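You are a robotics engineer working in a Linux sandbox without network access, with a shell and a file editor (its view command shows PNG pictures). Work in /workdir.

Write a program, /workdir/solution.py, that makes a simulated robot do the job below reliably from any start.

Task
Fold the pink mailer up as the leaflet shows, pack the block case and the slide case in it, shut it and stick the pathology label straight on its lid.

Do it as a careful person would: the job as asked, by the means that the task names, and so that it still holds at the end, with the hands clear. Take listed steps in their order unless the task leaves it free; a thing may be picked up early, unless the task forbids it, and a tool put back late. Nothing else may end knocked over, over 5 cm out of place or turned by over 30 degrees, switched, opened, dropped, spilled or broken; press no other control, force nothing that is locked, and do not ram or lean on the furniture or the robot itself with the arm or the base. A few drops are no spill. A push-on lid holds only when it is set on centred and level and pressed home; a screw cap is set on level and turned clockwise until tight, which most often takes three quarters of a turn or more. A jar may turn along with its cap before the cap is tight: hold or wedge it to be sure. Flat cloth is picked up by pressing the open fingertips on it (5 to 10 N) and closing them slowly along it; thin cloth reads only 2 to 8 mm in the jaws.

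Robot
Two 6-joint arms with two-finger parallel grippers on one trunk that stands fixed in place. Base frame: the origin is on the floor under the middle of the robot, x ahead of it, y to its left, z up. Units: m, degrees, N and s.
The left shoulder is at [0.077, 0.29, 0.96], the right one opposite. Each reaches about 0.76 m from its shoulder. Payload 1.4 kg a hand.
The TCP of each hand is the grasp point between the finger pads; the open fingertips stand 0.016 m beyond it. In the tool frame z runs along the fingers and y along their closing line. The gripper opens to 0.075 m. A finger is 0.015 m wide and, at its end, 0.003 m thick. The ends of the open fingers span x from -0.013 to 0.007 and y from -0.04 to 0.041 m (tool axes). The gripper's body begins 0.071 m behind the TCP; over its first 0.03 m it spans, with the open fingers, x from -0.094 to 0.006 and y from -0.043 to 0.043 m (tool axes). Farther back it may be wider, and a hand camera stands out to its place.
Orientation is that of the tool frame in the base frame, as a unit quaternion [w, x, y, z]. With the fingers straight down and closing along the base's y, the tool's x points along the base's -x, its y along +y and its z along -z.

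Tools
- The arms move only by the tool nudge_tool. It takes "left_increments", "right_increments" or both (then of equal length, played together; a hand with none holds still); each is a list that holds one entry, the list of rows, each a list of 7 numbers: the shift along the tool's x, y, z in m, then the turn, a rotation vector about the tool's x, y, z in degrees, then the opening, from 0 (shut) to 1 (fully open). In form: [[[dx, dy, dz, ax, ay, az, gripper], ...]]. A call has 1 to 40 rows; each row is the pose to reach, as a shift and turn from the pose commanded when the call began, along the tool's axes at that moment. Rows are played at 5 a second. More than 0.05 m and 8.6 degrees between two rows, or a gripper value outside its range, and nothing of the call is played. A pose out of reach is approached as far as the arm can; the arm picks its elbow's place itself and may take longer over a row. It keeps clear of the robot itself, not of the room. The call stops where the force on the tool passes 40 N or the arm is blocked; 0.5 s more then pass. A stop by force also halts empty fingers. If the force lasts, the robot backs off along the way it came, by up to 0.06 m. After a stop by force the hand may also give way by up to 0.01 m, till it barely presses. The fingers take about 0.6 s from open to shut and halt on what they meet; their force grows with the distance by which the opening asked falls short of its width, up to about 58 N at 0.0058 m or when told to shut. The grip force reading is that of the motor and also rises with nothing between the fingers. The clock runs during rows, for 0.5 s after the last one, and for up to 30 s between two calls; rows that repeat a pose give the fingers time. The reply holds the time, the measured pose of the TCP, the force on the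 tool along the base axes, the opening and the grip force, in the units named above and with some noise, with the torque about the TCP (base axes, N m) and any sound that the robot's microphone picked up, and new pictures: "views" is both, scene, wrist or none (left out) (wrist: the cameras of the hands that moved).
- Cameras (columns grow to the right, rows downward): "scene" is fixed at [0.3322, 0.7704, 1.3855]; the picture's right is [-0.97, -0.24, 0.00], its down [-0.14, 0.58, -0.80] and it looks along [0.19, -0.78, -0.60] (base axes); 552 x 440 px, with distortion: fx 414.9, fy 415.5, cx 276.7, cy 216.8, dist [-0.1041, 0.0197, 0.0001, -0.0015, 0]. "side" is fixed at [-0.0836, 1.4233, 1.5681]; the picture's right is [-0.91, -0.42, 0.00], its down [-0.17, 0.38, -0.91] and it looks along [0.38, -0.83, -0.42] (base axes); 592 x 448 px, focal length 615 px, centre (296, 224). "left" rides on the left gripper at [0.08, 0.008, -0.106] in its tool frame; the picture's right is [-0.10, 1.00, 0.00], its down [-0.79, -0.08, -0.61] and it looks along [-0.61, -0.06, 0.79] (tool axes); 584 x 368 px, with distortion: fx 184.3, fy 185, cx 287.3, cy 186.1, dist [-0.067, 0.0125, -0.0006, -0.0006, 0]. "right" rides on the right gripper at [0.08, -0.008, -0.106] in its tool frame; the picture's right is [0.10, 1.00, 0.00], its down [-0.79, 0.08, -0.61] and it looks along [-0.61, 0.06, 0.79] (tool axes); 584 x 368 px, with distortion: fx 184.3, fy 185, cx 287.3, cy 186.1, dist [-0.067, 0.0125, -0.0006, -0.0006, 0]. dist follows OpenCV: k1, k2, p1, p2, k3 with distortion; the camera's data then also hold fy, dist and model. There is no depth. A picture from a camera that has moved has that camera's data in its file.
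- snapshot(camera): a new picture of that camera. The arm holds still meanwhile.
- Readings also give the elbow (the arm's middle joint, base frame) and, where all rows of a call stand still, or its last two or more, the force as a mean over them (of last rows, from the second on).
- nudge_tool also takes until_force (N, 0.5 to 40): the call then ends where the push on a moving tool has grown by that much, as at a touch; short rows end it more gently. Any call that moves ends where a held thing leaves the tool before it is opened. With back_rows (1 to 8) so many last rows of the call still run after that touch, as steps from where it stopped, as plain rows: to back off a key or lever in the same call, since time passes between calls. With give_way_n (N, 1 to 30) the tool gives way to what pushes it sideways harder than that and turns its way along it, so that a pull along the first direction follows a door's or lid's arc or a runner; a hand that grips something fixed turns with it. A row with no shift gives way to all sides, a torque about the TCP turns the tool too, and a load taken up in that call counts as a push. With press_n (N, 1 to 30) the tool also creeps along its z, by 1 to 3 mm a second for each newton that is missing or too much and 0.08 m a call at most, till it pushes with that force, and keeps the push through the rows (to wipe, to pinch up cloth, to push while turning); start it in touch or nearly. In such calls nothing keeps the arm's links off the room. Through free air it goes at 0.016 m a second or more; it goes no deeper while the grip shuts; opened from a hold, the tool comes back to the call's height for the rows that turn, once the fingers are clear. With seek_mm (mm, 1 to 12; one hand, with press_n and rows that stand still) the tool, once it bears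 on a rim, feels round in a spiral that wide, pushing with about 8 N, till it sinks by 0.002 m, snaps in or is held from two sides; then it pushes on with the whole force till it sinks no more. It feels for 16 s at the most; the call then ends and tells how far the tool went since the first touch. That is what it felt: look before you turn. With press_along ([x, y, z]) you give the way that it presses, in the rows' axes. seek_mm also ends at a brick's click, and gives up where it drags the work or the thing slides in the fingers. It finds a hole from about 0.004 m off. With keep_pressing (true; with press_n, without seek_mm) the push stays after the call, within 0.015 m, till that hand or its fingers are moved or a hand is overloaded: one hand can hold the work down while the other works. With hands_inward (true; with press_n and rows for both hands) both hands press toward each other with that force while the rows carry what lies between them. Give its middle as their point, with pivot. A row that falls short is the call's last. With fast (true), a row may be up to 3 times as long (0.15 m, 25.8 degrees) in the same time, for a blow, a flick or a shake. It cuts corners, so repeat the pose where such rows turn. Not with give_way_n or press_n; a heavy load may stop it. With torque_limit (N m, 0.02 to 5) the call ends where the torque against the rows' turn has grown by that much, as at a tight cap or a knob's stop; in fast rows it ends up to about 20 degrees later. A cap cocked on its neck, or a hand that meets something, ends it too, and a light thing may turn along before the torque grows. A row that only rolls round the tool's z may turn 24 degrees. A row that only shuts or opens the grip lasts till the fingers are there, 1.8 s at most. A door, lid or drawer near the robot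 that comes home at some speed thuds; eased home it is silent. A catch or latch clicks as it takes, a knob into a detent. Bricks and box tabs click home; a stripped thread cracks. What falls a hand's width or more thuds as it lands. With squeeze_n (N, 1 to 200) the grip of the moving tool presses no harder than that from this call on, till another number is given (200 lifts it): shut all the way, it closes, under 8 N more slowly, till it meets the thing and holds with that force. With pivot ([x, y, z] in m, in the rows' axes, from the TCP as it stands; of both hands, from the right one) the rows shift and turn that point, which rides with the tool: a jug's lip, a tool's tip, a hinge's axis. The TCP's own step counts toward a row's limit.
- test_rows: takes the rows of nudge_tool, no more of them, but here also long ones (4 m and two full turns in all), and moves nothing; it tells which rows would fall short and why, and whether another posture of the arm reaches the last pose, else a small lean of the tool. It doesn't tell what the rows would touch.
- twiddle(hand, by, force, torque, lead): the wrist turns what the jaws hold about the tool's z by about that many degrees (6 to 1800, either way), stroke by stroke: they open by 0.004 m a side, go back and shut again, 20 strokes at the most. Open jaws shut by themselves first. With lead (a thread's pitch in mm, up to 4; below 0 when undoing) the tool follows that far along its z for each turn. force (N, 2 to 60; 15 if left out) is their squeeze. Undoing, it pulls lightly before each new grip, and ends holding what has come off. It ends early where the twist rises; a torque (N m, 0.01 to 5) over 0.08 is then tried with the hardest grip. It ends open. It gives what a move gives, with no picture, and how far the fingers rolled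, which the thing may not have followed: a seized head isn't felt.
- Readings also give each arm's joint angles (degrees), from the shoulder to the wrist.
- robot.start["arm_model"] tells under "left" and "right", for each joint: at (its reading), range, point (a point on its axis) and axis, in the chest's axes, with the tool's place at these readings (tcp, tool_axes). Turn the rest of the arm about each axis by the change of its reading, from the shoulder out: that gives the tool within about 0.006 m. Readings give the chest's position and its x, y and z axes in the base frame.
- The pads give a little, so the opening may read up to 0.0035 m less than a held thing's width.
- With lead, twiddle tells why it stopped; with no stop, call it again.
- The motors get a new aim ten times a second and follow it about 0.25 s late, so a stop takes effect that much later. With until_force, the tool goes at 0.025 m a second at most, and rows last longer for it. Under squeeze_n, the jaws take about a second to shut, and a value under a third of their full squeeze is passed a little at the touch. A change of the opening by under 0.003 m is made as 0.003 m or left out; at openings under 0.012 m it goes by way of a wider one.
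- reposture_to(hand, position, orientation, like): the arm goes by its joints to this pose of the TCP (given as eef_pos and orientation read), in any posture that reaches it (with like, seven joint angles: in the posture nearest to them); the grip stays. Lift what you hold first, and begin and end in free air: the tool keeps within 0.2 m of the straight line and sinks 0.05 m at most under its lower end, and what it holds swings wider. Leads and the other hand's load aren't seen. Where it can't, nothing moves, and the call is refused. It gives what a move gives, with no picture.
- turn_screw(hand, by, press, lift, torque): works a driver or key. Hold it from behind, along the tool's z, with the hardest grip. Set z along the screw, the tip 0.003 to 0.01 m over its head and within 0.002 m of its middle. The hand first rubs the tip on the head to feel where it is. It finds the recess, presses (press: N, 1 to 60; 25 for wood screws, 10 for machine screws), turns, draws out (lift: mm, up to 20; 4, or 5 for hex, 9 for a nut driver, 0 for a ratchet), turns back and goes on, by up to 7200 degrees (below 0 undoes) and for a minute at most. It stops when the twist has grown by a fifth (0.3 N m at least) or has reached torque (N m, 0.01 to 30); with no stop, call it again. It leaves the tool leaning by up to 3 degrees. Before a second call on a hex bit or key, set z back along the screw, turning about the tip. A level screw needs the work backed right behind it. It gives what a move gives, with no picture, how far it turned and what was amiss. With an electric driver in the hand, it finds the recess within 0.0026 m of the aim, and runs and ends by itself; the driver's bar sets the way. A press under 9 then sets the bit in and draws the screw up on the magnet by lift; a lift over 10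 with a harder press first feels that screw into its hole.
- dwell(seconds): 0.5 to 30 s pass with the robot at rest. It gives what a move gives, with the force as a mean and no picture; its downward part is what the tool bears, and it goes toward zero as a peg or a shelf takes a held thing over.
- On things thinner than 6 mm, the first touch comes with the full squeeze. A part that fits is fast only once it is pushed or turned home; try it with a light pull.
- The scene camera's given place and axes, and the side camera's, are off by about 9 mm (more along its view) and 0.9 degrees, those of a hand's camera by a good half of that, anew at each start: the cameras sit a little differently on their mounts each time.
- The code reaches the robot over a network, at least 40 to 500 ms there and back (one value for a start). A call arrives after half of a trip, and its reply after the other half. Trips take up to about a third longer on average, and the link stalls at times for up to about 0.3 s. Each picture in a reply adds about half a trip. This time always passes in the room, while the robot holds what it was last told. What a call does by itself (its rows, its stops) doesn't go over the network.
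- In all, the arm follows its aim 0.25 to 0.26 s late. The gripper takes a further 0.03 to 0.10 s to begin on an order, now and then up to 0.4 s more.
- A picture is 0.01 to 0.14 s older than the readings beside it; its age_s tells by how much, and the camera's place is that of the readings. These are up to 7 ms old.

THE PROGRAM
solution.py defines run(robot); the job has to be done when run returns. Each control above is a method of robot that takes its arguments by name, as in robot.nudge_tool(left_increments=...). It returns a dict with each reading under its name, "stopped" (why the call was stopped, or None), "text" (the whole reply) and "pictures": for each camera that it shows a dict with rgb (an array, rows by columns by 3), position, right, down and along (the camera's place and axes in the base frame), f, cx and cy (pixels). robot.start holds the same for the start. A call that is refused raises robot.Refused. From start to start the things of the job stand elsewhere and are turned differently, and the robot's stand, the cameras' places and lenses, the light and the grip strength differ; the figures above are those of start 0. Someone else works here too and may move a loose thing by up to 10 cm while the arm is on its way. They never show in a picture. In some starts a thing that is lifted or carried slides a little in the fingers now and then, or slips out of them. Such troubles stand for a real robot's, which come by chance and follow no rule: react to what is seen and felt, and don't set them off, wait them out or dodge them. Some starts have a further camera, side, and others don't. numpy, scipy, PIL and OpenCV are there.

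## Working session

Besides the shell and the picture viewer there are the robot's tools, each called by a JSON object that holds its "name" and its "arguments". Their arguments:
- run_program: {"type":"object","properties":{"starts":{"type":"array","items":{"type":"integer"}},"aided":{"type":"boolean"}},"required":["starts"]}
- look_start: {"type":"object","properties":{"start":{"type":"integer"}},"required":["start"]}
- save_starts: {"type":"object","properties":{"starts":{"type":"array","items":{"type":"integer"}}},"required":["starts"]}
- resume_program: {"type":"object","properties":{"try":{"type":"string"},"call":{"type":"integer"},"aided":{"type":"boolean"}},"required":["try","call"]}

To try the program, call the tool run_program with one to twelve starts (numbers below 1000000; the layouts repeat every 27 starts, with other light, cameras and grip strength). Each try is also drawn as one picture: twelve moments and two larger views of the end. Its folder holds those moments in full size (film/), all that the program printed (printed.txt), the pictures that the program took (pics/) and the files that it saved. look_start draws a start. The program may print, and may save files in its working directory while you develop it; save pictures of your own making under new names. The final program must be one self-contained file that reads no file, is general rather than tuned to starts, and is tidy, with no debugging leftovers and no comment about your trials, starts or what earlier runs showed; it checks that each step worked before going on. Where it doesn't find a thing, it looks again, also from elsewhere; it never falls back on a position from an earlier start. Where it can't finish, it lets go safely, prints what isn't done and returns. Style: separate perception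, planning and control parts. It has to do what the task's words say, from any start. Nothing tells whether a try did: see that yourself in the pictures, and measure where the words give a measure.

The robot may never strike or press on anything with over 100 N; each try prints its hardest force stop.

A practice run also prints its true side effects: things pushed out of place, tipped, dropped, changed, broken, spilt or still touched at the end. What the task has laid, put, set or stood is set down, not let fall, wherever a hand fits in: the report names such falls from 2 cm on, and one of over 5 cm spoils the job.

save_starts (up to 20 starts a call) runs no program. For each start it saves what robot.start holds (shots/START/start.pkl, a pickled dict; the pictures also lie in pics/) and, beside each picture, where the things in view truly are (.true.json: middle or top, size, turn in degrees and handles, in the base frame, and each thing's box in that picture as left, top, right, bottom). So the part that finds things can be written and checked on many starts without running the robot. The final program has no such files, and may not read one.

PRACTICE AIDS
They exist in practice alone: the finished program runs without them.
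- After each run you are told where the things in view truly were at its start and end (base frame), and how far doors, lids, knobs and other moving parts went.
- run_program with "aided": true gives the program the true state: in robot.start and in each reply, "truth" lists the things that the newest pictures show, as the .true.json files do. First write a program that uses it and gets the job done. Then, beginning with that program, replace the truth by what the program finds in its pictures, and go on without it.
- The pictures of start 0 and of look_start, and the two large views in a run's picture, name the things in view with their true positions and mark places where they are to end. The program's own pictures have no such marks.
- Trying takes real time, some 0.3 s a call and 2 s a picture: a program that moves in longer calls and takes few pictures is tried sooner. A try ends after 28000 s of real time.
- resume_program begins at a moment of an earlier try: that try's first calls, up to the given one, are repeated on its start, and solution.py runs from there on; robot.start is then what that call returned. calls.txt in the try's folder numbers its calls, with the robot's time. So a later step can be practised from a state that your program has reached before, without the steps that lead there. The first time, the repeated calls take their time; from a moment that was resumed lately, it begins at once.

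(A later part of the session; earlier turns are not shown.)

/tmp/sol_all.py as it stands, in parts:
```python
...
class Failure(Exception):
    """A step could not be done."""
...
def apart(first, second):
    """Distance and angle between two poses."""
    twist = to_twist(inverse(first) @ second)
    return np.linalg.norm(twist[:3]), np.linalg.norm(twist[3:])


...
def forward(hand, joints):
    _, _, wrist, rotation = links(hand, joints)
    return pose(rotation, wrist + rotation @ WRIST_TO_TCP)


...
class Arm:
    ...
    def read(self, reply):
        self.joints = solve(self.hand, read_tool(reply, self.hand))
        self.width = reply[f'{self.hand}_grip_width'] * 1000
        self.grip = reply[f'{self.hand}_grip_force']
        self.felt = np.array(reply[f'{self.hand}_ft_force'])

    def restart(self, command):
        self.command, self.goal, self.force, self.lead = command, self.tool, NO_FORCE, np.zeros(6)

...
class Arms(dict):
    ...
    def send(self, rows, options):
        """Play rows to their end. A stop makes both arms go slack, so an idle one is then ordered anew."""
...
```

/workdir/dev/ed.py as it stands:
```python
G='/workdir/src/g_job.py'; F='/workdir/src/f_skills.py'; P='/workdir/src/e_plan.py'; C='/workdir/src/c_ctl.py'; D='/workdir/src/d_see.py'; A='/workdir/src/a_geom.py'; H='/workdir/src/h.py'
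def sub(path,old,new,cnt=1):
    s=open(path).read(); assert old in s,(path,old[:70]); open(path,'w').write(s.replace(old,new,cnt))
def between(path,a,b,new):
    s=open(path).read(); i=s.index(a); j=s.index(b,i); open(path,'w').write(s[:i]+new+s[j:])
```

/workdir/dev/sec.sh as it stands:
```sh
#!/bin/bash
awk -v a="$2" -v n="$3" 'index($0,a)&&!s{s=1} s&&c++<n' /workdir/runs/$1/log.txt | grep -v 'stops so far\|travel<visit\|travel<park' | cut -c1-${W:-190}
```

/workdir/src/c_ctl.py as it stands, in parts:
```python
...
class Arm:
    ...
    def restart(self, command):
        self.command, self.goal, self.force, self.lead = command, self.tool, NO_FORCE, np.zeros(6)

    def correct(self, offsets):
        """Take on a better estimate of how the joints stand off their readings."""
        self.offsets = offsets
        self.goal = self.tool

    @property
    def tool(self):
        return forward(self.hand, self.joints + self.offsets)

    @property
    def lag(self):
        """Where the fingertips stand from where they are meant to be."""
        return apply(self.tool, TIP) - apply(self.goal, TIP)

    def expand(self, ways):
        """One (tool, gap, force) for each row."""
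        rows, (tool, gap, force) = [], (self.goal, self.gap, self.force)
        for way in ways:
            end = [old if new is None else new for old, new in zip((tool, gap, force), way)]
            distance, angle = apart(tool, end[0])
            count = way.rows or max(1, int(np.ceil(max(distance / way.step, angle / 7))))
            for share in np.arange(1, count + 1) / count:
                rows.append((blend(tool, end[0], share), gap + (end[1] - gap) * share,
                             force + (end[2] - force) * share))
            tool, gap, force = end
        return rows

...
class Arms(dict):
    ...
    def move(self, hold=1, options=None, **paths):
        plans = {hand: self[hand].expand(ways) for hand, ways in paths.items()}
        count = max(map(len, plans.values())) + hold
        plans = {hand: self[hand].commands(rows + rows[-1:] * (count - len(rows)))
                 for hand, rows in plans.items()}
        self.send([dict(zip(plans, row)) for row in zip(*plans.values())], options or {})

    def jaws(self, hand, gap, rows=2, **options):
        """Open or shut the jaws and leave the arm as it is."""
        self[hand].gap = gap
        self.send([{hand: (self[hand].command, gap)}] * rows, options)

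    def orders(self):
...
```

{"name": "run_program", "arguments": {"starts": [173,175], "aided": true}}

```text
start 173: the program ran to its end; ended at 561 s after 224 calls; force stops 0; side effects: post box right side is still touched; post box right inner is still touched; picture: runs/095_start173/film.png
truly, at the start (base frame, m): pink mailer middle [0.439, 0.167, 0.741], turned -85.0 degrees; block case middle [0.511, -0.188, 0.758], turned -97.0 degrees; pink mailer inside top [0.443, 0.167, 0.743], turned -85.0 degrees; slide case middle [0.44, -0.18, 0.757], turned -97.0 degrees; pathology label middle [0.611, -0.2, 0.823], turned -97.0 degrees; pink mailer right front ear middle [0.367, 0.058, 0.741], turned to -0.0 degrees (shut 90.0, open 0.0); pink mailer front wall middle [0.357, 0.16, 0.741], turned to 0.0 degrees (shut 90.0, open 0.0); pink mailer right outer wall middle [0.449, 0.052, 0.741], turned to -0.0 degrees (shut 90.0, open 0.0); pink mailer right wall top middle [0.452, 0.018, 0.741], turned to -0.0 degrees (shut 90.0, open 0.0); pink mailer left front ear middle [0.35, 0.262, 0.741], turned to -0.0 degrees (shut 90.0, open 0.0); pink mailer right inner wall middle [0.455, -0.016, 0.741], turned to -0.0 degrees (shut 90.0, open 0.0); pink mailer right back ear middle [0.529, 0.071, 0.741], turned to 0.0 degrees (shut 90.0, open 0.0); dispatch board middle [0.561, -0.194, 0.744], turned -97.0 degrees; pink mailer left outer wall middle [0.43, 0.281, 0.741], turned to -0.0 degrees (shut 90.0, open 0.0); pink mailer back wall middle [0.522, 0.174, 0.741], turned to -0.0 degrees (shut 90.0, open 0.0); pink mailer left wall top middle [0.427, 0.316, 0.741], turned to -0.0 degrees (shut 90.0, open 0.0)
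truly, at the end (base frame, m): pink mailer middle [0.423, 0.149, 0.742], turned -89.0 degrees; block case middle [0.511, -0.188, 0.758], turned -97.0 degrees; pink mailer inside top [0.427, 0.149, 0.743], turned -89.0 degrees; slide case middle [0.44, -0.18, 0.757], turned -97.0 degrees; pathology label middle [0.611, -0.2, 0.823], turned -97.0 degrees; pink mailer right inner wall middle [0.425, 0.072, 0.775], turned to 100.0 degrees (shut 90.0, open 0.0); pink mailer right outer wall middle [0.425, 0.065, 0.773], turned to 89.7 degrees (shut 90.0, open 0.0); pink mailer right wall top middle [0.425, 0.069, 0.805], turned to 80.4 degrees (shut 90.0, open 0.0); pink mailer right front ear middle [0.395, 0.068, 0.772], turned to 89.5 degrees (shut 90.0, open 0.0); pink mailer right back ear middle [0.455, 0.069, 0.773], turned to 89.4 degrees (shut 90.0, open 0.0); pink mailer front wall middle [0.37, 0.147, 0.773], turned to 88.5 degrees (shut 90.0, open 0.0); pink mailer right lid wing middle [0.482, 0.055, 0.854], turned to 0.5 degrees (shut 90.0, open 0.0); pink mailer back wall middle [0.476, 0.15, 0.773], turned to 87.3 degrees (shut 90.0, open 0.0); pink mailer lid middle [0.479, 0.15, 0.854], turned to 0.0 degrees (shut 90.0, open 0.0); pink mailer left front ear middle [0.391, 0.226, 0.772], turned to 93.9 degrees (shut 90.0, open 0.0); pink mailer left back ear middle [0.451, 0.234, 0.773], turned to 78.3 degrees (shut 90.0, open 0.0)
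truly, parts that move: pink mailer right front ear turns from 90 (shut) to 0 (open) degrees: -0 at the start, -23.4 to 159.5 on the way, 89.5 at the end; pink mailer front wall turns from 90 (shut) to 0 (open) degrees: 0 at the start, 0 to 144.9 on the way, 88.5 at the end; pink mailer right outer wall turns from 90 (shut) to 0 (open) degrees: -0 at the start, -0 to 90.5 on the way, 89.7 at the end; pink mailer right wall top turns from 90 (shut) to 0 (open) degrees: -0 at the start, -0.1 to 98.3 on the way, 80.4 at the end; pink mailer left front ear turns from 90 (shut) to 0 (open) degrees: -0 at the start, -24.8 to 159.5 on the way, 93.9 at the end; pink mailer right inner wall turns from 90 (shut) to 0 (open) degrees: -0 at the start, -0 to 100 on the way, 100 at the end; pink mailer right back ear turns from 90 (shut) to 0 (open) degrees: 0 at the start, 0 to 166.5 on the way, 89.4 at the end; pink mailer left outer wall turns from 90 (shut) to 0 (open) degrees: -0 at the start, -0 to 0.7 on the way, 0.7 at the end

start 175: the program ran to its end; ended at 609 s after 284 calls; force stops 0; side effects: post box right side is still touched; post box right inner is still touched; picture: runs/095_start175/film.png
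truly, at the start (base frame, m): pink mailer middle [0.445, 0.091, 0.741], turned -153.0 degrees; block case middle [0.542, -0.276, 0.758], turned -93.0 degrees; pink mailer inside top [0.447, 0.088, 0.743], turned -153.0 degrees; slide case middle [0.47, -0.272, 0.757], turned -93.0 degrees; pathology label middle [0.643, -0.282, 0.823], turned -93.0 degrees; pink mailer right inner wall middle [0.281, 0.007, 0.741], turned to -0.0 degrees (shut 90.0, open 0.0); pink mailer right wall top middle [0.311, 0.023, 0.741], turned to -0.0 degrees (shut 90.0, open 0.0); pink mailer right front ear middle [0.316, 0.117, 0.741], turned to -0.0 degrees (shut 90.0, open 0.0); pink mailer right outer wall middle [0.342, 0.039, 0.741], turned to -0.0 degrees (shut 90.0, open 0.0); pink mailer right back ear middle [0.391, -0.028, 0.741], turned to 0.0 degrees (shut 90.0, open 0.0); pink mailer front wall middle [0.407, 0.165, 0.741], turned to 0.0 degrees (shut 90.0, open 0.0); pink mailer right lid wing middle [0.435, -0.098, 0.741], turned to 0.0 degrees (shut 90.0, open 0.0); pink mailer back wall middle [0.483, 0.017, 0.741], turned to -0.0 degrees (shut 90.0, open 0.0); pink mailer tuck flap middle [0.555, -0.124, 0.741], turned to -0.0 degrees (shut 90.0, open 0.0); pink mailer left front ear middle [0.499, 0.211, 0.741], turned to -0.0 degrees (shut 90.0, open 0.0); pink mailer lid middle [0.52, -0.055, 0.741], turned to -0.0 degrees (shut 90.0, open 0.0)
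truly, at the end (base frame, m): pink mailer middle [0.441, 0.035, 0.742], turned -97.0 degrees; block case middle [0.542, -0.276, 0.758], turned -93.0 degrees; pink mailer inside top [0.445, 0.035, 0.743], turned -97.0 degrees; slide case middle [0.47, -0.272, 0.757], turned -93.0 degrees; pathology label middle [0.643, -0.282, 0.823], turned -93.0 degrees; pink mailer right inner wall middle [0.432, -0.041, 0.775], turned to 100.4 degrees (shut 90.0, open 0.0); pink mailer right outer wall middle [0.431, -0.047, 0.773], turned to 90.0 degrees (shut 90.0, open 0.0); pink mailer right front ear middle [0.402, -0.041, 0.772], turned to 89.5 degrees (shut 90.0, open 0.0); pink mailer right wall top middle [0.432, -0.044, 0.805], turned to 80.0 degrees (shut 90.0, open 0.0); pink mailer right back ear middle [0.462, -0.048, 0.772], turned to 89.5 degrees (shut 90.0, open 0.0); pink mailer front wall middle [0.389, 0.041, 0.773], turned to 88.3 degrees (shut 90.0, open 0.0); pink mailer right lid wing middle [0.485, -0.065, 0.854], turned to 0.4 degrees (shut 90.0, open 0.0); pink mailer back wall middle [0.493, 0.029, 0.773], turned to 87.7 degrees (shut 90.0, open 0.0); pink mailer lid middle [0.496, 0.029, 0.854], turned to 0.1 degrees (shut 90.0, open 0.0); pink mailer left front ear middle [0.42, 0.117, 0.772], turned to 92.8 degrees (shut 90.0, open 0.0); pink mailer left back ear middle [0.481, 0.115, 0.772], turned to 79.5 degrees (shut 90.0, open 0.0)
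truly, parts that move: pink mailer right inner wall turns from 90 (shut) to 0 (open) degrees: -0 at the start, -0 to 100.4 on the way, 100.4 at the end; pink mailer right wall top turns from 90 (shut) to 0 (open) degrees: -0 at the start, -0.1 to 98.5 on the way, 80 at the end; pink mailer right front ear turns from 90 (shut) to 0 (open) degrees: -0 at the start, -27.9 to 161.6 on the way, 89.5 at the end; pink mailer right outer wall turns from 90 (shut) to 0 (open) degrees: -0 at the start, -0 to 90.6 on the way, 90 at the end; pink mailer right back ear turns from 90 (shut) to 0 (open) degrees: 0 at the start, 0 to 172 on the way, 89.5 at the end; pink mailer front wall turns from 90 (shut) to 0 (open) degrees: 0 at the start, 0 to 146.5 on the way, 88.3 at the end; pink mailer right lid wing turns from 90 (shut) to 0 (open) degrees: 0 at the start, 0 to 0.4 on the way, 0.4 at the end; pink mailer back wall turns from 90 (shut) to 0 (open) degrees: -0 at the start, -0.2 to 87.7 on the way, 87.7 at the end
```

```bash
cd /workdir && W=260 dev/sec.sh 094_start173 '== bending the front wall' 45
```

```text
awk: fatal: cannot open file `/workdir/runs/094_start173/log.txt' for reading: No such file or directory
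```

```bash
cd /workdir && grep ">>" runs/095_start173/log.txt runs/095_start175/log.txt | grep -v "stops so far" | cut -c1-250; W=200 dev/sec.sh 095_start173 '== bending the front wall' 18; sed -n '56,90p' runs/095_start173/calls.txt | awk '{printf "%s:%.1f%s ",$1,$2-t,substr($4,1,1); t=$2}'; echo; sed -n '56,108p' runs/093_start173/calls.txt | awk '{printf "%s:%.1f%s ",$1,$2-t,substr($4,1,1); t=$2}'; echo; W=170 dev/sec.sh 095_start175 '== making the back' 75 | tail -48
```

```text
runs/095_start173/log.txt:   >> 219 heard: click
runs/095_start173/log.txt:   >> 219 stopped in row 6 (right hand): the held thing left the tool; the commanded pose is now the measured one
runs/095_start175/log.txt:   >> 279 heard: click
runs/095_start175/log.txt:   >> 279 stopped in row 6 (right hand): the held thing left the tool; the commanded pose is now the measured one
== bending the front wall up | call 71 160s
   choose 20 fit_beside<hold_down<hold_floor 1 [None] [ 70. 135.  20.  50.  47.  40.  33. 143. 144. 146. 132.]
   72 hold_down<hold_floor R[31 13 -13] e[5.7 -8.4 -15.6] F[1 -1 28] w0.0 g46
   73 travel<catch L[-105 -91 8] e[-3.0 -7.2 -0.9] F[1 -1 12] w70.0
   74 catch<start_front L[-105 -88 7] e[-2.7 -9.9 -1.7] F[-2 -10 13] w70.4
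   75 catch<start_front L[-100 -73 9] e[2.4 4.6 0.1] F[-2 -6 4] w70.4
   76 catch<start_front L[-99 -71 19] e[2.7 6.0 3.5] F[-2 -5 -2] w70.8
   77 follow<catch L[-99 -70 26] e[2.9 6.2 1.9] F[-2 -7 -3] w70.4 g3
   78 follow<catch L[-99 -68 31] e[3.2 6.2 -0.3] F[-2 -6 -3] w70.4
   79 follow<catch L[-98 -54 51] e[3.8 8.8 1.7] F[-1 -5 -2] w70.4
   80 follow<catch L[-98 -44 59] e[4.2 3.0 -4.3] F[-2 -6 1] w70.4
   81 rise<start_front L[-99 -78 71] e[3.1 6.1 1.4] F[-1 0 -0] w70.4
 SEE#14 0.79 1s [430.8 133.3 -89.6] moved[0.7 2.3 0.0]-0.7 F=24 LFE=23
   true M(424 147 1|-88 t0) F=23 LFE=23 | err [13.9 6.4 -2.9]-1.6  
== raising the front wall | call 83 188s
   choose 17 fit_beside<hold_down<hold_floor 1 [] [ 88.  64.  20.  39.  69.  40.  17. 250. 237. 261. 292.]
   84 hold_down<hold_floor R[30 12 -13] e[6.2 -7.2 -15.7] F[1 -1 28] w0.0 g46
56:132.6s 57:4.1n 58:0.3s 59:0.5s 60:3.4n 61:3.3n 62:2.2n 63:1.6n 64:2.2n 65:1.2n 66:1.3n 67:1.2n 68:1.2n 69:2.2n 70:2.3n 71:0.3s 72:2.4n 73:6.1n 74:2.2n 75:1.6n 76:2.0n 77:1.5n 78:1.5n 79:1.6n 80:1.4n 81:2.8n 82:4.7n 83:0.3s 84:2.9n 85:6.3n 86:1.6n 87:1.9n 88:1.8d 89:2.6n 90:3.5n 
56:133.2s 57:4.2n 58:0.3s 59:0.5s 60:3.3n 61:3.3n 62:2.2n 63:1.6n 64:2.0n 65:1.2n 66:1.2n 67:1.2n 68:1.3n 69:2.2n 70:2.2n 71:0.3s 72:2.5n 73:6.1n 74:2.2n 75:1.6n 76:2.1n 77:2.0n 78:1.5n 79:1.4n 80:1.6n 81:1.4n 82:2.8n 83:4.7n 84:0.3s 85:2.9n 86:6.1n 87:2.2n 88:1.7n 89:1.6n 90:2.1n 91:1.4n 92:1.4n 93:1.8n 94:1.4n 95:2.8n 96:5.0n 97:0.3s 98:3.4n 99:2.6n 100:3.3n 101:0.3s 102:0.5s 103:2.7n 104:2.5n 105:2.7n 106:0.3s 107:0.4s 108:2.8n 
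   244 settle<raise_back L[-76 76 39] e[0.2 -1.1 0.2] F[1 1 0] w34.1
   245 raise_back<close_right L[-76 77 40] e[-0.3 -0.8 0.3] F[2 1 3] w1.9 g57
   246 raise_back<close_right L[-84 38 43] e[2.5 -6.3 -3.6] F[-0 -2 12] w1.9 g57
   248 raise_back<close_right L[-80 68 40] e[-0.8 -3.0 -3.3] F[-0 -2 -0] w34.1
   choose 9 raise_back<close_right 7 [2, 86] [ 98.  77.  20.  50.  16.   9.  10. 319. 314. 320. 306.]
   249 raise_back<close_right L[-79 68 41] e[-0.2 0.1 -1.3] F[0 -4 1] w34.1
   250 raise_back<close_right L[-77 67 45] e[2.1 -0.9 2.6] F[-0 -4 -1] w2.2 g57
   251 raise_back<close_right L[-85 19 28] e[1.5 -8.4 -9.9] F[1 2 10] w2.2 g57
   252 let_go<close_right R[122 0 41] e[-1.9 2.0 0.5] F[-1 1 -0] w0.0 g44
 SEE#37 0.75 1s [428.7 35.3 -97.1] moved[0.8 -0.6 0.0]-0.6 F=86 B=85 Tk=3 RFE=94 RBE=96 LFE=93 LBE=84
   true M(438 33 2|-98 t0) F=86 B=87 RFE=95 RBE=99? LFE=100 LBE=75 | err [-1.0 -9.5 -0.8]0.9 !! LBE=9 LFE=-7
   choose 20 start_side<close_side<close_right 1 [] [116. 173.  20.  50. 177.  40.  63.  99.  95.  98. 127.]
   255 travel<catch R[203 -12 4] e[2.2 -2.3 -0.9] F[1 1 6] w41.8
   256 catch<start_side R[193 -11 4] e[-1.0 -0.8 0.6] F[6 -3 4] w42.2
   257 catch<start_side R[193 -10 15] e[-0.7 -0.3 -1.9] F[5 -0 -2] w42.2
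   258 follow<catch R[190 -10 34] e[-1.2 -0.3 -1.8] F[5 0 0] w42.2
   259 follow<catch R[184 -10 51] e[-1.5 -0.3 -2.3] F[4 0 -1] w42.2
   260 follow<catch R[148 -3 84] e[-19.4 6.9 -0.7] F[0 -1 -1] w41.8
   261 follow<catch R[124 -3 110] e[-17.6 6.7 -0.9] F[2 -3 1] w41.8
   262 rise<start_side R[197 -8 88] e[-3.4 2.4 -0.3] F[0 -0 0] w41.8
 SEE#38 0.76 1s [426.8 35.9 -96.4] moved[-0.4 -1.9 0.0]0.7 F=90 B=85 RFE=95 RBE=95 LFE=93 LBE=84
   true M(439 33 1|-97 t0) F=86 B=87 RFE=95 RBE=99 RO=9? LFE=101 LBE=75 | err [-1.4 -12.4 -0.8]0.6 !! F=4 LBE=9 LFE=-8 B=-3 RBE=-4
   choose 20 start_side<close_side<close_right 1 [] [116. 173.  20.  50. 177.  40.  65.  99.  96.  98. 128.]
   265 travel<catch R[202 -13 4] e[1.4 -3.1 -0.6] F[-0 0 6] w41.8
   266 catch<start_side R[193 -13 4] e[-1.4 -2.6 0.5] F[7 -4 6] w42.5
   267 catch<start_side L[-88 21 28] e[-1.2 -8.5 -9.9] F[-1 -2 13] w2.2 g57 R[191 -10 18] e[-3.2 -0.1 0.1] F[6 -1 -1] w42.5
   268 follow<catch R[187 -10 34] e[-3.7 0.0 -2.0] F[5 -1 -1] w42.2
   269 follow<catch R[179 -7 51] e[-6.3 2.6 -1.8] F[2 -1 -1] w42.2
   270 follow<catch R[155 -4 82] e[-12.1 5.6 -3.6] F[1 -1 -0] w42.2
   271 follow<catch R[127 -3 106] e[-13.9 6.7 -4.4] F[1 -2 0] w41.8
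   272 rise<start_side R[198 -8 88] e[-2.6 2.1 -0.5] F[-1 0 -1] w41.8
 SEE#39 0.77 1s [427.8 37.3 -96.0] moved[-1.5 0.8 0.0]0.4 F=90 B=85 RFE=96 RBE=95 RO=19 RT=8 LFE=93 LBE=85
   true M(440 35 1|-97 t0) F=86 B=88 RFE=95? RBE=99 RO=45? RT=7? LFE=104 LBE=76 | err [-0.8 -12.4 -0.8]1.0 !! F=5 LBE=9 LFE=-11 RBE=-3
   choose 14 roll_over<close_side<close_right 1 [30] [196.  93.  20.  50.  70.  14.  34. 146. 141. 147. 166.]
   275 travel<roll_over R[212 -2 31] e[4.6 -3.7 -2.3] F[2 -3 0] w9.9
   276 roll_over<close_side R[83 -6 94] e[0.2 -4.4 -4.7] F[3 -2 1] w62.3
   277 roll_over<close_side R[66 -6 51] e[4.1 -4.3 -6.1] F[1 -1 2] w52.7
   278 roll_over<close_side R[74 -3 32] e[8.4 -2.1 -2.2] F[-1 0 3] w31.3
   >> 279 heard: click
   >> 279 stopped in row 6 (right hand): the held thing left the tool; the commanded pose is now the measured one
   280 roll_over<close_side R[82 -1 28] e[3.6 0.1 5.2] F[-3 -0 2] w9.6 g4
   281 lock_side<close_side R[83 -5 25] e[0.6 -3.4 -2.7] F[-3 2 12] w8.7 g33
   282 let_go<close_right L[-94 5 87] e[1.6 0.5 -0.9] F[1 1 -1] w18.0
 SEE#40 0.68 0s [427.9 36.7 -96.2] moved[0.6 0.2 0.0]-0.2 F=94 B=85 RFE=90 RBE=90 RO=90 RT=86 RI=94 LFE=93 LBE=85
   true M(441 35 2|-97 t0) F=88 B=88 RFE=90 RBE=90 RO=90 RT=80 RI=100 LFE=93 LBE=80 | err [-0.1 -13.2 -0.8]0.8  F=6 LBE=5 B=-3 RT=6 RI=-6
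== stop at call 284
EXIT 
== end call 284 609s M(441 35 2|-97 t0) F=88 B=88 RFE=90 RBE=90 RO=90 RT=80 RI=100 LFE=93 LBE=80
```

```bash
cd /workdir && cat > solution.py <<'EOF'
def run(robot):
    s = robot.start
    print(s.get('stopped'), '|', s['left_ft_force'], s['right_ft_force'])
    print([l for l in s['text'].split('\n') if not l.startswith(('left_', 'right_', 'chest'))])
EOF
```

```text
(no output)
```

{"name": "resume_program", "arguments": {"try": "093_start173", "call": 76}}

```text
start 173: the program ran to its end; ended at 175 s after 0 calls; force stops 0; side effects: post box is still touched; post box left front ear is still touched; picture: runs/096_start173/film.png
truly, at the start (base frame, m): pink mailer middle [0.439, 0.167, 0.741], turned -85.0 degrees; block case middle [0.511, -0.188, 0.758], turned -97.0 degrees; pink mailer inside top [0.443, 0.167, 0.743], turned -85.0 degrees; slide case middle [0.44, -0.18, 0.757], turned -97.0 degrees; pathology label middle [0.611, -0.2, 0.823], turned -97.0 degrees; pink mailer right front ear middle [0.367, 0.058, 0.741], turned to -0.0 degrees (shut 90.0, open 0.0); pink mailer front wall middle [0.357, 0.16, 0.741], turned to 0.0 degrees (shut 90.0, open 0.0); pink mailer right outer wall middle [0.449, 0.052, 0.741], turned to -0.0 degrees (shut 90.0, open 0.0); pink mailer right wall top middle [0.452, 0.018, 0.741], turned to -0.0 degrees (shut 90.0, open 0.0); pink mailer left front ear middle [0.35, 0.262, 0.741], turned to -0.0 degrees (shut 90.0, open 0.0); pink mailer right inner wall middle [0.455, -0.016, 0.741], turned to -0.0 degrees (shut 90.0, open 0.0); pink mailer right back ear middle [0.529, 0.071, 0.741], turned to 0.0 degrees (shut 90.0, open 0.0); dispatch board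 middle [0.561, -0.194, 0.744], turned -97.0 degrees; pink mailer left outer wall middle [0.43, 0.281, 0.741], turned to -0.0 degrees (shut 90.0, open 0.0); pink mailer back wall middle [0.522, 0.174, 0.741], turned to -0.0 degrees (shut 90.0, open 0.0); pink mailer left wall top middle [0.427, 0.316, 0.741], turned to -0.0 degrees (shut 90.0, open 0.0)
truly, at the end (base frame, m): pink mailer middle [0.425, 0.146, 0.741], turned -88.0 degrees; block case middle [0.511, -0.188, 0.758], turned -97.0 degrees; pink mailer inside top [0.429, 0.146, 0.743], turned -88.0 degrees; slide case middle [0.44, -0.18, 0.757], turned -97.0 degrees; pathology label middle [0.611, -0.2, 0.823], turned -97.0 degrees; pink mailer left front ear middle [0.34, 0.245, 0.749], turned to 18.3 degrees (shut 90.0, open 0.0); pink mailer back wall middle [0.508, 0.149, 0.742], turned to 0.0 degrees (shut 90.0, open 0.0); pink mailer right outer wall middle [0.428, 0.031, 0.742], turned to 0.0 degrees (shut 90.0, open 0.0); pink mailer left outer wall middle [0.421, 0.261, 0.742], turned to 0.0 degrees (shut 90.0, open 0.0); pink mailer right back ear middle [0.509, 0.046, 0.742], turned to 0.0 degrees (shut 90.0, open 0.0); pink mailer front wall middle [0.342, 0.144, 0.742], turned to 0.1 degrees (shut 90.0, open 0.0); pink mailer left wall top middle [0.42, 0.296, 0.742], turned to -0.0 degrees (shut 90.0, open 0.0); pink mailer right wall top middle [0.429, -0.003, 0.742], turned to -0.0 degrees (shut 90.0, open 0.0); pink mailer left inner wall middle [0.419, 0.33, 0.742], turned to 0.0 degrees (shut 90.0, open 0.0); pink mailer right front ear middle [0.346, 0.042, 0.742], turned to 0.0 degrees (shut 90.0, open 0.0); pink mailer lid middle [0.589, 0.151, 0.742], turned to -0.0 degrees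 (shut 90.0, open 0.0)
truly, parts that move: pink mailer right front ear turns from 90 (shut) to 0 (open) degrees: -0 at the start, -0 to -0 on the way, 0 at the end; pink mailer front wall turns from 90 (shut) to 0 (open) degrees: 0 at the start, 0 to 0.1 on the way, 0.1 at the end; pink mailer right outer wall turns from 90 (shut) to 0 (open) degrees: -0 at the start, -0 to -0 on the way, 0 at the end; pink mailer right wall top turns from 90 (shut) to 0 (open) degrees: -0 at the start, -0 to -0 on the way, -0 at the end; pink mailer left front ear turns from 90 (shut) to 0 (open) degrees: -0 at the start, -0 to 41.5 on the way, 18.3 at the end; pink mailer right inner wall turns from 90 (shut) to 0 (open) degrees: -0 at the start, -0 to -0 on the way, -0 at the end; pink mailer right back ear turns from 90 (shut) to 0 (open) degrees: 0 at the start, 0 to 0 on the way, 0 at the end; pink mailer left outer wall turns from 90 (shut) to 0 (open) degrees: -0 at the start, -0 to -0 on the way, 0 at the end
None | [-0.8, 0.6, 0.6] [0.3, -1.6, 3.6]
['time: 174.7', "left joints allow a turn about the tool's z of: [40.0, -200.0]"]
```

{"name": "resume_program", "arguments": {"try": "093_start173", "call": 75}}

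```text
start 173: the program ran to its end; ended at 173 s after 0 calls; force stops 0; side effects: post box is still touched; post box left front ear is still touched; picture: runs/097_start173/film.png
truly, at the start (base frame, m): pink mailer middle [0.439, 0.167, 0.741], turned -85.0 degrees; block case middle [0.511, -0.188, 0.758], turned -97.0 degrees; pink mailer inside top [0.443, 0.167, 0.743], turned -85.0 degrees; slide case middle [0.44, -0.18, 0.757], turned -97.0 degrees; pathology label middle [0.611, -0.2, 0.823], turned -97.0 degrees; pink mailer right front ear middle [0.367, 0.058, 0.741], turned to -0.0 degrees (shut 90.0, open 0.0); pink mailer front wall middle [0.357, 0.16, 0.741], turned to 0.0 degrees (shut 90.0, open 0.0); pink mailer right outer wall middle [0.449, 0.052, 0.741], turned to -0.0 degrees (shut 90.0, open 0.0); pink mailer right wall top middle [0.452, 0.018, 0.741], turned to -0.0 degrees (shut 90.0, open 0.0); pink mailer left front ear middle [0.35, 0.262, 0.741], turned to -0.0 degrees (shut 90.0, open 0.0); pink mailer right inner wall middle [0.455, -0.016, 0.741], turned to -0.0 degrees (shut 90.0, open 0.0); pink mailer right back ear middle [0.529, 0.071, 0.741], turned to 0.0 degrees (shut 90.0, open 0.0); dispatch board middle [0.561, -0.194, 0.744], turned -97.0 degrees; pink mailer left outer wall middle [0.43, 0.281, 0.741], turned to -0.0 degrees (shut 90.0, open 0.0); pink mailer back wall middle [0.522, 0.174, 0.741], turned to -0.0 degrees (shut 90.0, open 0.0); pink mailer left wall top middle [0.427, 0.316, 0.741], turned to -0.0 degrees (shut 90.0, open 0.0)
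truly, at the end (base frame, m): pink mailer middle [0.422, 0.146, 0.741], turned -88.0 degrees; block case middle [0.511, -0.188, 0.758], turned -97.0 degrees; pink mailer inside top [0.426, 0.147, 0.743], turned -88.0 degrees; slide case middle [0.44, -0.18, 0.757], turned -97.0 degrees; pathology label middle [0.611, -0.2, 0.823], turned -97.0 degrees; pink mailer left front ear middle [0.337, 0.244, 0.749], turned to 18.3 degrees (shut 90.0, open 0.0); pink mailer back wall middle [0.506, 0.15, 0.741], turned to 0.0 degrees (shut 90.0, open 0.0); pink mailer right outer wall middle [0.427, 0.031, 0.742], turned to 0.0 degrees (shut 90.0, open 0.0); pink mailer right back ear middle [0.508, 0.047, 0.742], turned to 0.0 degrees (shut 90.0, open 0.0); pink mailer left outer wall middle [0.418, 0.261, 0.742], turned to 0.0 degrees (shut 90.0, open 0.0); pink mailer left wall top middle [0.416, 0.296, 0.742], turned to -0.0 degrees (shut 90.0, open 0.0); pink mailer front wall middle [0.34, 0.143, 0.742], turned to -0.0 degrees (shut 90.0, open 0.0); pink mailer right wall top middle [0.429, -0.003, 0.742], turned to -0.0 degrees (shut 90.0, open 0.0); pink mailer right front ear middle [0.345, 0.041, 0.742], turned to 0.0 degrees (shut 90.0, open 0.0); pink mailer left inner wall middle [0.415, 0.33, 0.742], turned to 0.0 degrees (shut 90.0, open 0.0); pink mailer lid middle [0.587, 0.153, 0.742], turned to -0.0 degrees (shut 90.0, open 0.0)
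truly, parts that move: pink mailer right front ear turns from 90 (shut) to 0 (open) degrees: -0 at the start, -0 to -0 on the way, 0 at the end; pink mailer front wall turns from 90 (shut) to 0 (open) degrees: 0 at the start, 0 to 0 on the way, -0 at the end; pink mailer right outer wall turns from 90 (shut) to 0 (open) degrees: -0 at the start, -0 to -0 on the way, 0 at the end; pink mailer right wall top turns from 90 (shut) to 0 (open) degrees: -0 at the start, -0 to -0 on the way, -0 at the end; pink mailer left front ear turns from 90 (shut) to 0 (open) degrees: -0 at the start, -0 to 41.5 on the way, 18.3 at the end; pink mailer right inner wall turns from 90 (shut) to 0 (open) degrees: -0 at the start, -0 to -0 on the way, -0 at the end; pink mailer right back ear turns from 90 (shut) to 0 (open) degrees: 0 at the start, 0 to 0 on the way, 0 at the end; pink mailer left outer wall turns from 90 (shut) to 0 (open) degrees: -0 at the start, -0 to -0 on the way, 0 at the end
None | [-9.9, 1.7, 10.2] [0.0, -1.5, 28.2]
['time: 172.6', "left joints allow a turn about the tool's z of: [40.0, -200.0]"]
```

```bash
cd /workdir && python3 - <<'EOF'
exec(open('/workdir/dev/ed.py').read())
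sub(C,'''    def expand(self, ways):''','''    @property
    def slack(self):
        """Whether the hand rests without any force where it is meant to press hard."""
        return (np.linalg.norm(self.force) > 20 and np.linalg.norm(self.felt) < 7
                and 2 * np.linalg.norm(self.lag) < apart(forward(self.hand, self.joints), self.command)[0])

    def expand(self, ways):''')
sub(C,'''        self.send([dict(zip(plans, row)) for row in zip(*plans.values())], options or {})
''','''        self.send([dict(zip(plans, row)) for row in zip(*plans.values())], options or {})
        if any(arm.slack for arm in self.values()):
            for hand, arm in self.items():
                arm.restart(forward(hand, arm.joints))
                arm.adrift = True
            raise Failure('the arms have gone slack')
''')
EOF
awk 'length>138 {print FILENAME":"FNR": "$0}' src/[a-g]_*.py; grep -n "force" dev/fake.py | head; sed -n 325,434p src/g_job.py
```

```text
src/g_job.py:57:         swings = [Swing(self.mailer, name, (128.3 * sign, 76 * flip), rotation, LIFT_GAP, (-25 * sign, 40 * flip)) for rotation in rotations]
src/g_job.py:262:         tool, = self.planner.choose(tools, lambda tool: self.planner.trial(hand, [Scene(Way(tool, 0.0, -16 * Z), self.mailer, (*creases,))]))
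src/g_job.py:272:             if self.mailer.point(creases[2], 215 * SIDES[hand], 0)[2] - self.mailer.place[2, 3] < 18 and self.mailer.angles[creases[0]] < 45:
src/g_job.py:421:             self.arms.move(hold=0, **{hand: [Way(force=NO_FORCE, rows=1), Way(shifted(arm.goal, self.turned((0, -12 - SHOVES[name], 85))), step=14)]})
42:        s.r['time']+=len(rows)*.2+.7; s.r['text']='chest click'*('lock_side' in G['caller']() or 'lock_side' in ''.join(f.name for f in G['traceback'].extract_stack())); s.r['left_grip_force']=s.r['right_grip_force']=15.; return dict(s.r)

    def home(self, name):
        return self.mailer.place @ pose(turn(Z, -90), (*PLACES[name], CARD))

    def plan_grip(self, hand, name, case):
        """The hand's way round a case, and the case's pose once the jaws have squared it."""
        def squared(skew, flip):
            return foot @ pose(turn(Z, flip)) @ reaching(turn(Z, skew), CASE_GRIP, CASE_GRIP)

        def around(place, play, tilt, lean):
            return Way(place @ reaching(turn(Z, 90) @ aim(lean, tilt), CASE_GRIP, PAD), min(SIZES[name][1] + play, STROKE), step=10)

        def ways(skew, flip, *leans):
            return around(squared(skew, flip), 20 + abs(skew) / 2, *leans), around(self.home(name), 12, *leans)

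        def trial(*option):
            taking, leaving = ways(*option)
            for way, height in ((taking, 0), (taking, 50), (leaving, 3), (leaving, 50)):
                tool = shifted(way.tool, height * Z)
                yield self.planner.room(Stance(self.arms[hand], tool, way.gap), self.mailer, None, ())
                if way is taking:
                    yield self.mailer.distance(apply(tool, BODY_CLOUD)) - 18

        foot, crowded = base_of(name, case), self.room_round(name, case) < 16
        options = [(skew, flip, *leans) for skew, flip, leans in product((0, -15, 15, -30, 30), (0, 180), GRIP_LEANS)]
        option = self.planner.choose(options, trial, enough=3 - self.planner.caution)
        if (crowded or min(trial(*option)) < 1) and self.tries[f'packing the {name}'] < 4:
            raise NoRoom(f'the {name} lies too close to something')
        return ways(*option)[0], squared(*option[:2]) @ inverse(foot) @ case

    def room_round(self, name, case):
        """How far a case would lie from everything else."""
        self.planner.obstacles.pop(name, None)
        cloud = apply(case, block_cloud(SIZES[name]))
        return min([self.mailer.distance(cloud), *self.planner.clearances(cloud)])

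    def drag_free(self, hand, name):
        """Drag a case that cannot be taken where it lies, under the shut fingers, to a roomier and nearer place."""
        case, board = self.things[name], self.things['label'] @ pose(position=BOARD_FROM_LABEL)
        top = apply(case, SIZES[name][2] * Z)
        reach = top - shoulder(hand)

        def worth(shift):
            off_mailer = self.mailer.distance(apply(shifted(case, shift), block_cloud(SIZES[name])))
            on_board = min(np.divide(BOARD_SIZE, 2) - abs(apply(inverse(board), top + shift)[:2]))
            return (min(self.room_round(name, shifted(case, shift)), 35) + 0.5 * off_mailer + 2 * min(on_board, 28)
                    - 0.3 * np.linalg.norm(reach + shift))

        shift = max((50 * turn(Z, heading) @ X for heading in range(0, 360, 20)), key=worth)
        tools = [(reaching(turn(Z, np.degrees(np.arctan2(-reach[0], reach[1]))) @ aim(lean, 0, 90), top),) for lean in (20, 32, 44, 56)]
        tool, = self.planner.choose(tools, lambda tool: self.planner.trial(
            hand, [Scene(Way(shifted(tool, share * shift), 0.0, NO_FORCE), self.mailer, ()) for share in (0, 1)]))
        self.travel(hand, backed_off(tool, 35), 0.0, then=[Way(tool, step=7), Way(force=-5 * Z, rows=2)])
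        self.rise(hand, [Way(shifted(tool, shift), force=3 * unit(shift) - 5 * Z, step=8), Way(force=NO_FORCE, rows=2)], 50)
        self.spot(name)

    def pack(self, name, hand='right'):
        """Take a case by its long sides and set it down on the box's floor."""
        arm = self.arms[hand]
        self.park(OTHER[hand])
        if name not in self.things and self.is_packed(hand, name):
            return self.done.add(name)
        try:
            case = self.hover(name, lambda place: shifted(self.plan_grip(hand, name, place)[0].tool, 45 * Z), STROKE)
        except NoRoom:
            return self.drag_free(hand, name)
        around, case = self.plan_grip(hand, name, case)
        self.arms.move(**{hand: [around._replace(tool=shifted(around.tool, 36 * Z)), Way(rows=1), around]})
        if arm.lag[2] > 12:
            self.rise(hand, [], 70)
            self.spot(name)
            return self.drag_free(hand, name)
        self.arms.settle(hand)
        self.arms.jaws(hand, 0.0, 3, squeeze_n=25)
        width, held = arm.width, inverse(arm.tool) @ case
        del self.things[name]
        try:
            self.check_hold(hand, name)
            self.arms.move(hold=0, **{hand: [Way(shifted(arm.tool, 50 * Z), step=14)]})
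            self.check_hold(hand, name)
            target = self.home(name) @ inverse(base_of(name, case)) @ case @ inverse(held)
            self.travel(hand, shifted(target, self.turned((0, -25, 90))), 0.0, load=apply(held, block_cloud(SIZES[name])))
            self.glance()
            self.check_hold(hand, name)
            seen = fit_thing(self.eyes.take(hand), name, arm.tool @ held)
            target = self.home(name) @ inverse(base_of(name, seen.place if seen.support > CLEARLY else arm.tool @ held)) @ arm.tool
            self.arms.move(**{hand: [Way(shifted(target, self.turned((0, 2, height))), step=12) for height in (70, 10)]})
            self.check_hold(hand, name)
            self.arms.move(**{hand: [*(Way(shifted(target, self.turned((0, SHOVES[name], height))), step=5) for height in (8, 0)),
                                     Way(force=-2 * Z, rows=2)]})
        except Failure:
            if arm.width > 12:
                self.travel(hand, shifted(case @ inverse(held), 30 * Z), 0.0, then=[Way(case @ inverse(held), step=6)])
            raise
        finally:
            self.arms.jaws(hand, width + 12, 3, squeeze_n=200)
            self.arms.move(hold=0, **{hand: [Way(force=NO_FORCE, rows=1), Way(shifted(arm.goal, self.turned((0, -12 - SHOVES[name], 85))), step=14)]})
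        if self.is_packed(hand, name):
            self.done.add(name)

    def check_hold(self, hand, name):
        if self.arms[hand].width < 12:
            raise Failure(f'the {name} is not in the hand')

    def is_packed(self, hand, name):
        floor = self.mailer.point('floor', *PLACES[name], CARD)
        views = [viewpoint(facing(hand, *view), floor, 290) for view in TOP_VIEWS]
        return any(lies_in(*self.eyes.take(hand), name, self.mailer) for _ in self.visit(hand, views))

    def start_tuck(self, hand='right'):
```

```bash
cd /workdir; cat solution.py | head; ls; wc -l src/*.py; awk 'length>138{print FILENAME": "FNR": "length}' src/[a-g]_*.py; diff -r bak/093 src | head -120
```

```text
def run(robot):
    s = robot.start
    print(s.get('stopped'), '|', s['left_ft_force'], s['right_ft_force'])
    print([l for l in s['text'].split('\n') if not l.startswith(('left_', 'right_', 'chest'))])
__pycache__
bak
dev
mk
pics
runs
shots
solution.py
src
src_ctx7
start0
v
   214 src/a_geom.py
   139 src/b_kin.py
   216 src/c_ctl.py
   545 src/d_see.py
   377 src/e_plan.py
   308 src/f_skills.py
   709 src/g_job.py
   153 src/h.py
  2661 total
src/g_job.py: 57: 141
src/g_job.py: 262: 141
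src/g_job.py: 272: 141
src/g_job.py: 421: 150
diff -r bak/093/c_ctl.py src/c_ctl.py
48a49,54
>     @property
>     def slack(self):
>         """Whether the hand rests without any force where it is meant to press hard."""
>         return (np.linalg.norm(self.force) > 20 and np.linalg.norm(self.felt) < 7
>                 and 2 * np.linalg.norm(self.lag) < apart(forward(self.hand, self.joints), self.command)[0])
> 
111a118,122
>         if any(arm.slack for arm in self.values()):
>             for hand, arm in self.items():
>                 arm.restart(forward(hand, arm.joints))
>                 arm.adrift = True
>             raise Failure('the arms have gone slack')
diff -r bak/093/f_skills.py src/f_skills.py
32,33c32,40
<         """Go through free air to a goal, let the arm catch up, and play some more ways from there."""
<         self.arms.move(**{hand: self.planner.route(hand, goal, gap, self.mailer, load) + ([Way(rows=2), *then] if then else [])})
---
>         """Go through free air to a goal, let the arm catch up, and play some more ways from there.
> 
>         An arm that comes to rest far from the goal is first realigned at its parking place."""
>         route = partial(self.planner.route, hand, gap=gap, mailer=self.mailer, load=load)
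>         self.arms.move(**{hand: route(goal) + ([Way(rows=2), *then] if then else [])})
>         if not then and np.linalg.norm(self.arms[hand].lag) > 18:
>             self.arms.move(**{hand: route(PARK[hand])})
>             self.arms.realign(hand)
>             self.arms.move(**{hand: route(goal)})
diff -r bak/093/g_job.py src/g_job.py
165c165
<             [(lean, min(86, start + 64 - lean)) for lean in (-14, -8, -3, 2, 8, 14, 20)],
---
>             [(lean, min(86, start + 64 - lean)) for lean in (-14, -8, -3, 2, 8, 14, 20, *np.arange(28, start - 22, 8))],
diff -r bak/093/h.py src/h.py
34c34
<                 if l and (name!='snapshot' or 'heard' in l) and not l.startswith(('left_','right_','chest','time','left joints','right joints','truth')): log('   >>',s.n,l[:160])
---
>                 if l and (name!='snapshot' or 'heard' in l) and not l.startswith(('left_','right_','chest','time','left joints','right joints','truth')): log("   >>",s.n,l[:400])
Only in bak/093: solution_final.py
```

```bash
cd /workdir; cat mk; cat dev/all.sh; cat dev/fake.py | head -150
```

```text
#!/bin/bash
# ./mk main.py : builds solution.py from the modules, the harness and a main
cd /workdir; cat src/[a-g]_*.py src/h.py $1 > solution.py; python3 -m py_compile solution.py
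#!/bin/bash
# fake-run layouts; prints one line each
cp /workdir/solution.py /tmp/sol_all.py
printf "%s\n" "$@" | OMP_NUM_THREADS=1 OPENBLAS_NUM_THREADS=1 SOL=/tmp/sol_all.py xargs -P2 -I{} sh -c 'timeout 400 python3 /workdir/dev/fake.py {} > /tmp/fake_{}.out 2>&1'
for s in "$@"; do f=/tmp/fake/$s/log.txt
 echo "$s: slides $(grep -c '== sliding' $f) at $(grep -A40 '== raising the front' $f | grep -m1 SEE | grep -o '\[[^]]*\]' | head -1) then $(grep SEE $f | tail -1| grep -o '\[[^]]*\]' | head -1) $(tail -1 $f | cut -c8-22) $(head -c 90 /tmp/fake_$s.out) $(grep FAILURE $f | sort | uniq -c | sort -rn | head -3 | cut -c6-90 | tr '\n' ';') $(grep -c '!! arms' $f)!"
done
# kinematic stand-in for the robot: runs solution.py offline (perception replaced by expectation).  fake.py START  -> /tmp/fake/START/log.txt
import sys,pickle,json,os,numpy as np,cv2
from scipy.spatial.transform import Rotation as R_
N=int(sys.argv[1]); os.makedirs(f'/tmp/fake/{N}',exist_ok=True); os.chdir(f'/tmp/fake/{N}')
G={'__name__':'sol'}; src=open(os.environ.get('SOL','/workdir/solution.py')).read(); i=src.index('# ---------------- development harness'); exec(compile(src[:i],'solution.py','exec'),G)
globals().update({k:v for k,v in G.items() if k[0]!='_' and k!='run'})
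T={t['name']:t for c in ('side','scene','left','right') if os.path.exists(f'/workdir/shots/{N}/pics/000_{c}.true.json') for t in json.load(open(f'/workdir/shots/{N}/pics/000_{c}.true.json'))['things']}
tp=lambda t,z:flat_pose(t['centre'][0]*1e3,t['centre'][1]*1e3,t['yaw'],z)
L=tp(T['pathology label'],823); TH={'label':L,'block case':L@pose(turn(Z,0),(0,-100.6,-75)),'slide case':L@pose(turn(Z,0),(0,-172.6,-75))}
for n in CASES:
    if n in T: TH[n]=tp(T[n],748)
EDGE=json.load(open('/workdir/dev/edges.json'))[str(N)]
def _table(s,pics):
    s.slant,s.near=0,EDGE; loc=apply(inverse(L),np.dstack([GRID,0*GRID[...,0]]))
    free=np.uint8(~((abs(loc[...,0])<82)&(abs(loc[...,1]+51)<162))&(GRID[...,0]<EDGE+450)&(GRID[...,0]>=170))
    s.distances=CELL*(distance_transform_edt(free)-distance_transform_edt(1-free))
Table.__init__=_table
def _cal(E,p,b): E.series.append((0,p)); return Mailer(tp(T['pink mailer'],740)) if len(E.series)==1 else b
Eyes.calibrate=_cal; Eyes.take=lambda s,*h:[type("P",(),{"jitter":np.zeros(6),"hand":x,"eye":staticmethod(lambda j=None:np.eye(4))}) for x in (h or HANDS)]
def _find(p,n,z):
    if abs(z-3-G['JOB'].mailer.place[2,3])<1: return G['JOB'].mailer.place@pose(turn(Z,-90),(*PLACES[n],3))
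    return TH[n]
G.update(find_mailer=lambda p,m,*a:m,track_mailer=lambda p,m,u:m,find_thing=_find,fit_thing=lambda p,n,pl,*a:Sighting(pl,1-('take_label' in G['caller']())),lies_in=lambda *a:True)
exec(compile('\n'*src[:i].count('\n')+src[i:],'solution.py','exec'),G)
class Fake:
    class Refused(Exception): pass
    def __init__(s,n):
        s.start=pickle.load(open(f'/workdir/shots/{n}/start.pkl','rb')); s.start.pop('truth',0); s.r={k:v for k,v in s.start.items() if k!='pictures'}
        s.cmd={h:read_tool(s.start,h) for h in HANDS}; s.r['text']=''; s.r['stopped']=None; s.case=0
    def nudge_tool(s,**k):
        n=max(len(v[0]) for a,v in k.items() if 'incre' in a); worst=1e9
        for i in range(n):
            worst=min(worst,arms_apart({h:s.cmd[h]@from_twist(np.array(k[h+'_increments'][0][i][:6])*[1e3,1e3,1e3,1,1,1]) if h+'_increments' in k else s.cmd[h] for h in s.cmd}))
        if worst<5: G['log']('   !! arms apart %.0f'%worst)
        if 'squeeze_n' in k: s.case=0 if k['squeeze_n']>100 else .031 if 'block case' in G['JOB'].done else .045
        for h in s.cmd:
            if h+'_increments' in k:
                rows=np.array(k[h+'_increments'][0]); assert len(rows)<=40
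                s.cmd[h]=s.cmd[h]@from_twist(rows[-1,:6]*[1e3,1e3,1e3,1,1,1]); arm=G['JOB'].arms[h]
                M=forward(h,solve(h,arm.goal)-arm.offsets); x,y,z,w=R_.from_matrix(M[:3,:3]).as_quat()
                s.r[h+'_eef_pos']=M[:3,3]/1e3; s.r[h+'_orientation']=[w,x,y,z]; s.r[h+'_grip_width']=max(rows[-1,6]*.075,.002,s.case*(h=='right'))
        s.r['time']+=len(rows)*.2+.7; s.r['text']='chest click'*('lock_side' in G['caller']() or 'lock_side' in ''.join(f.name for f in G['traceback'].extract_stack())); s.r['left_grip_force']=s.r['right_grip_force']=15.; return dict(s.r)
    def dwell(s,seconds): s.r['time']+=seconds; 'shut_lid' in G['caller']() and G['JOB'].done.add('lid pressed'); return dict(s.r)
    def snapshot(s,camera): return dict(truth=list(T.values()),text='',stopped=None,pictures={camera:s.start['pictures'].get(camera)})
G['FAKE']=f=Fake(N); G['run'](f)
```

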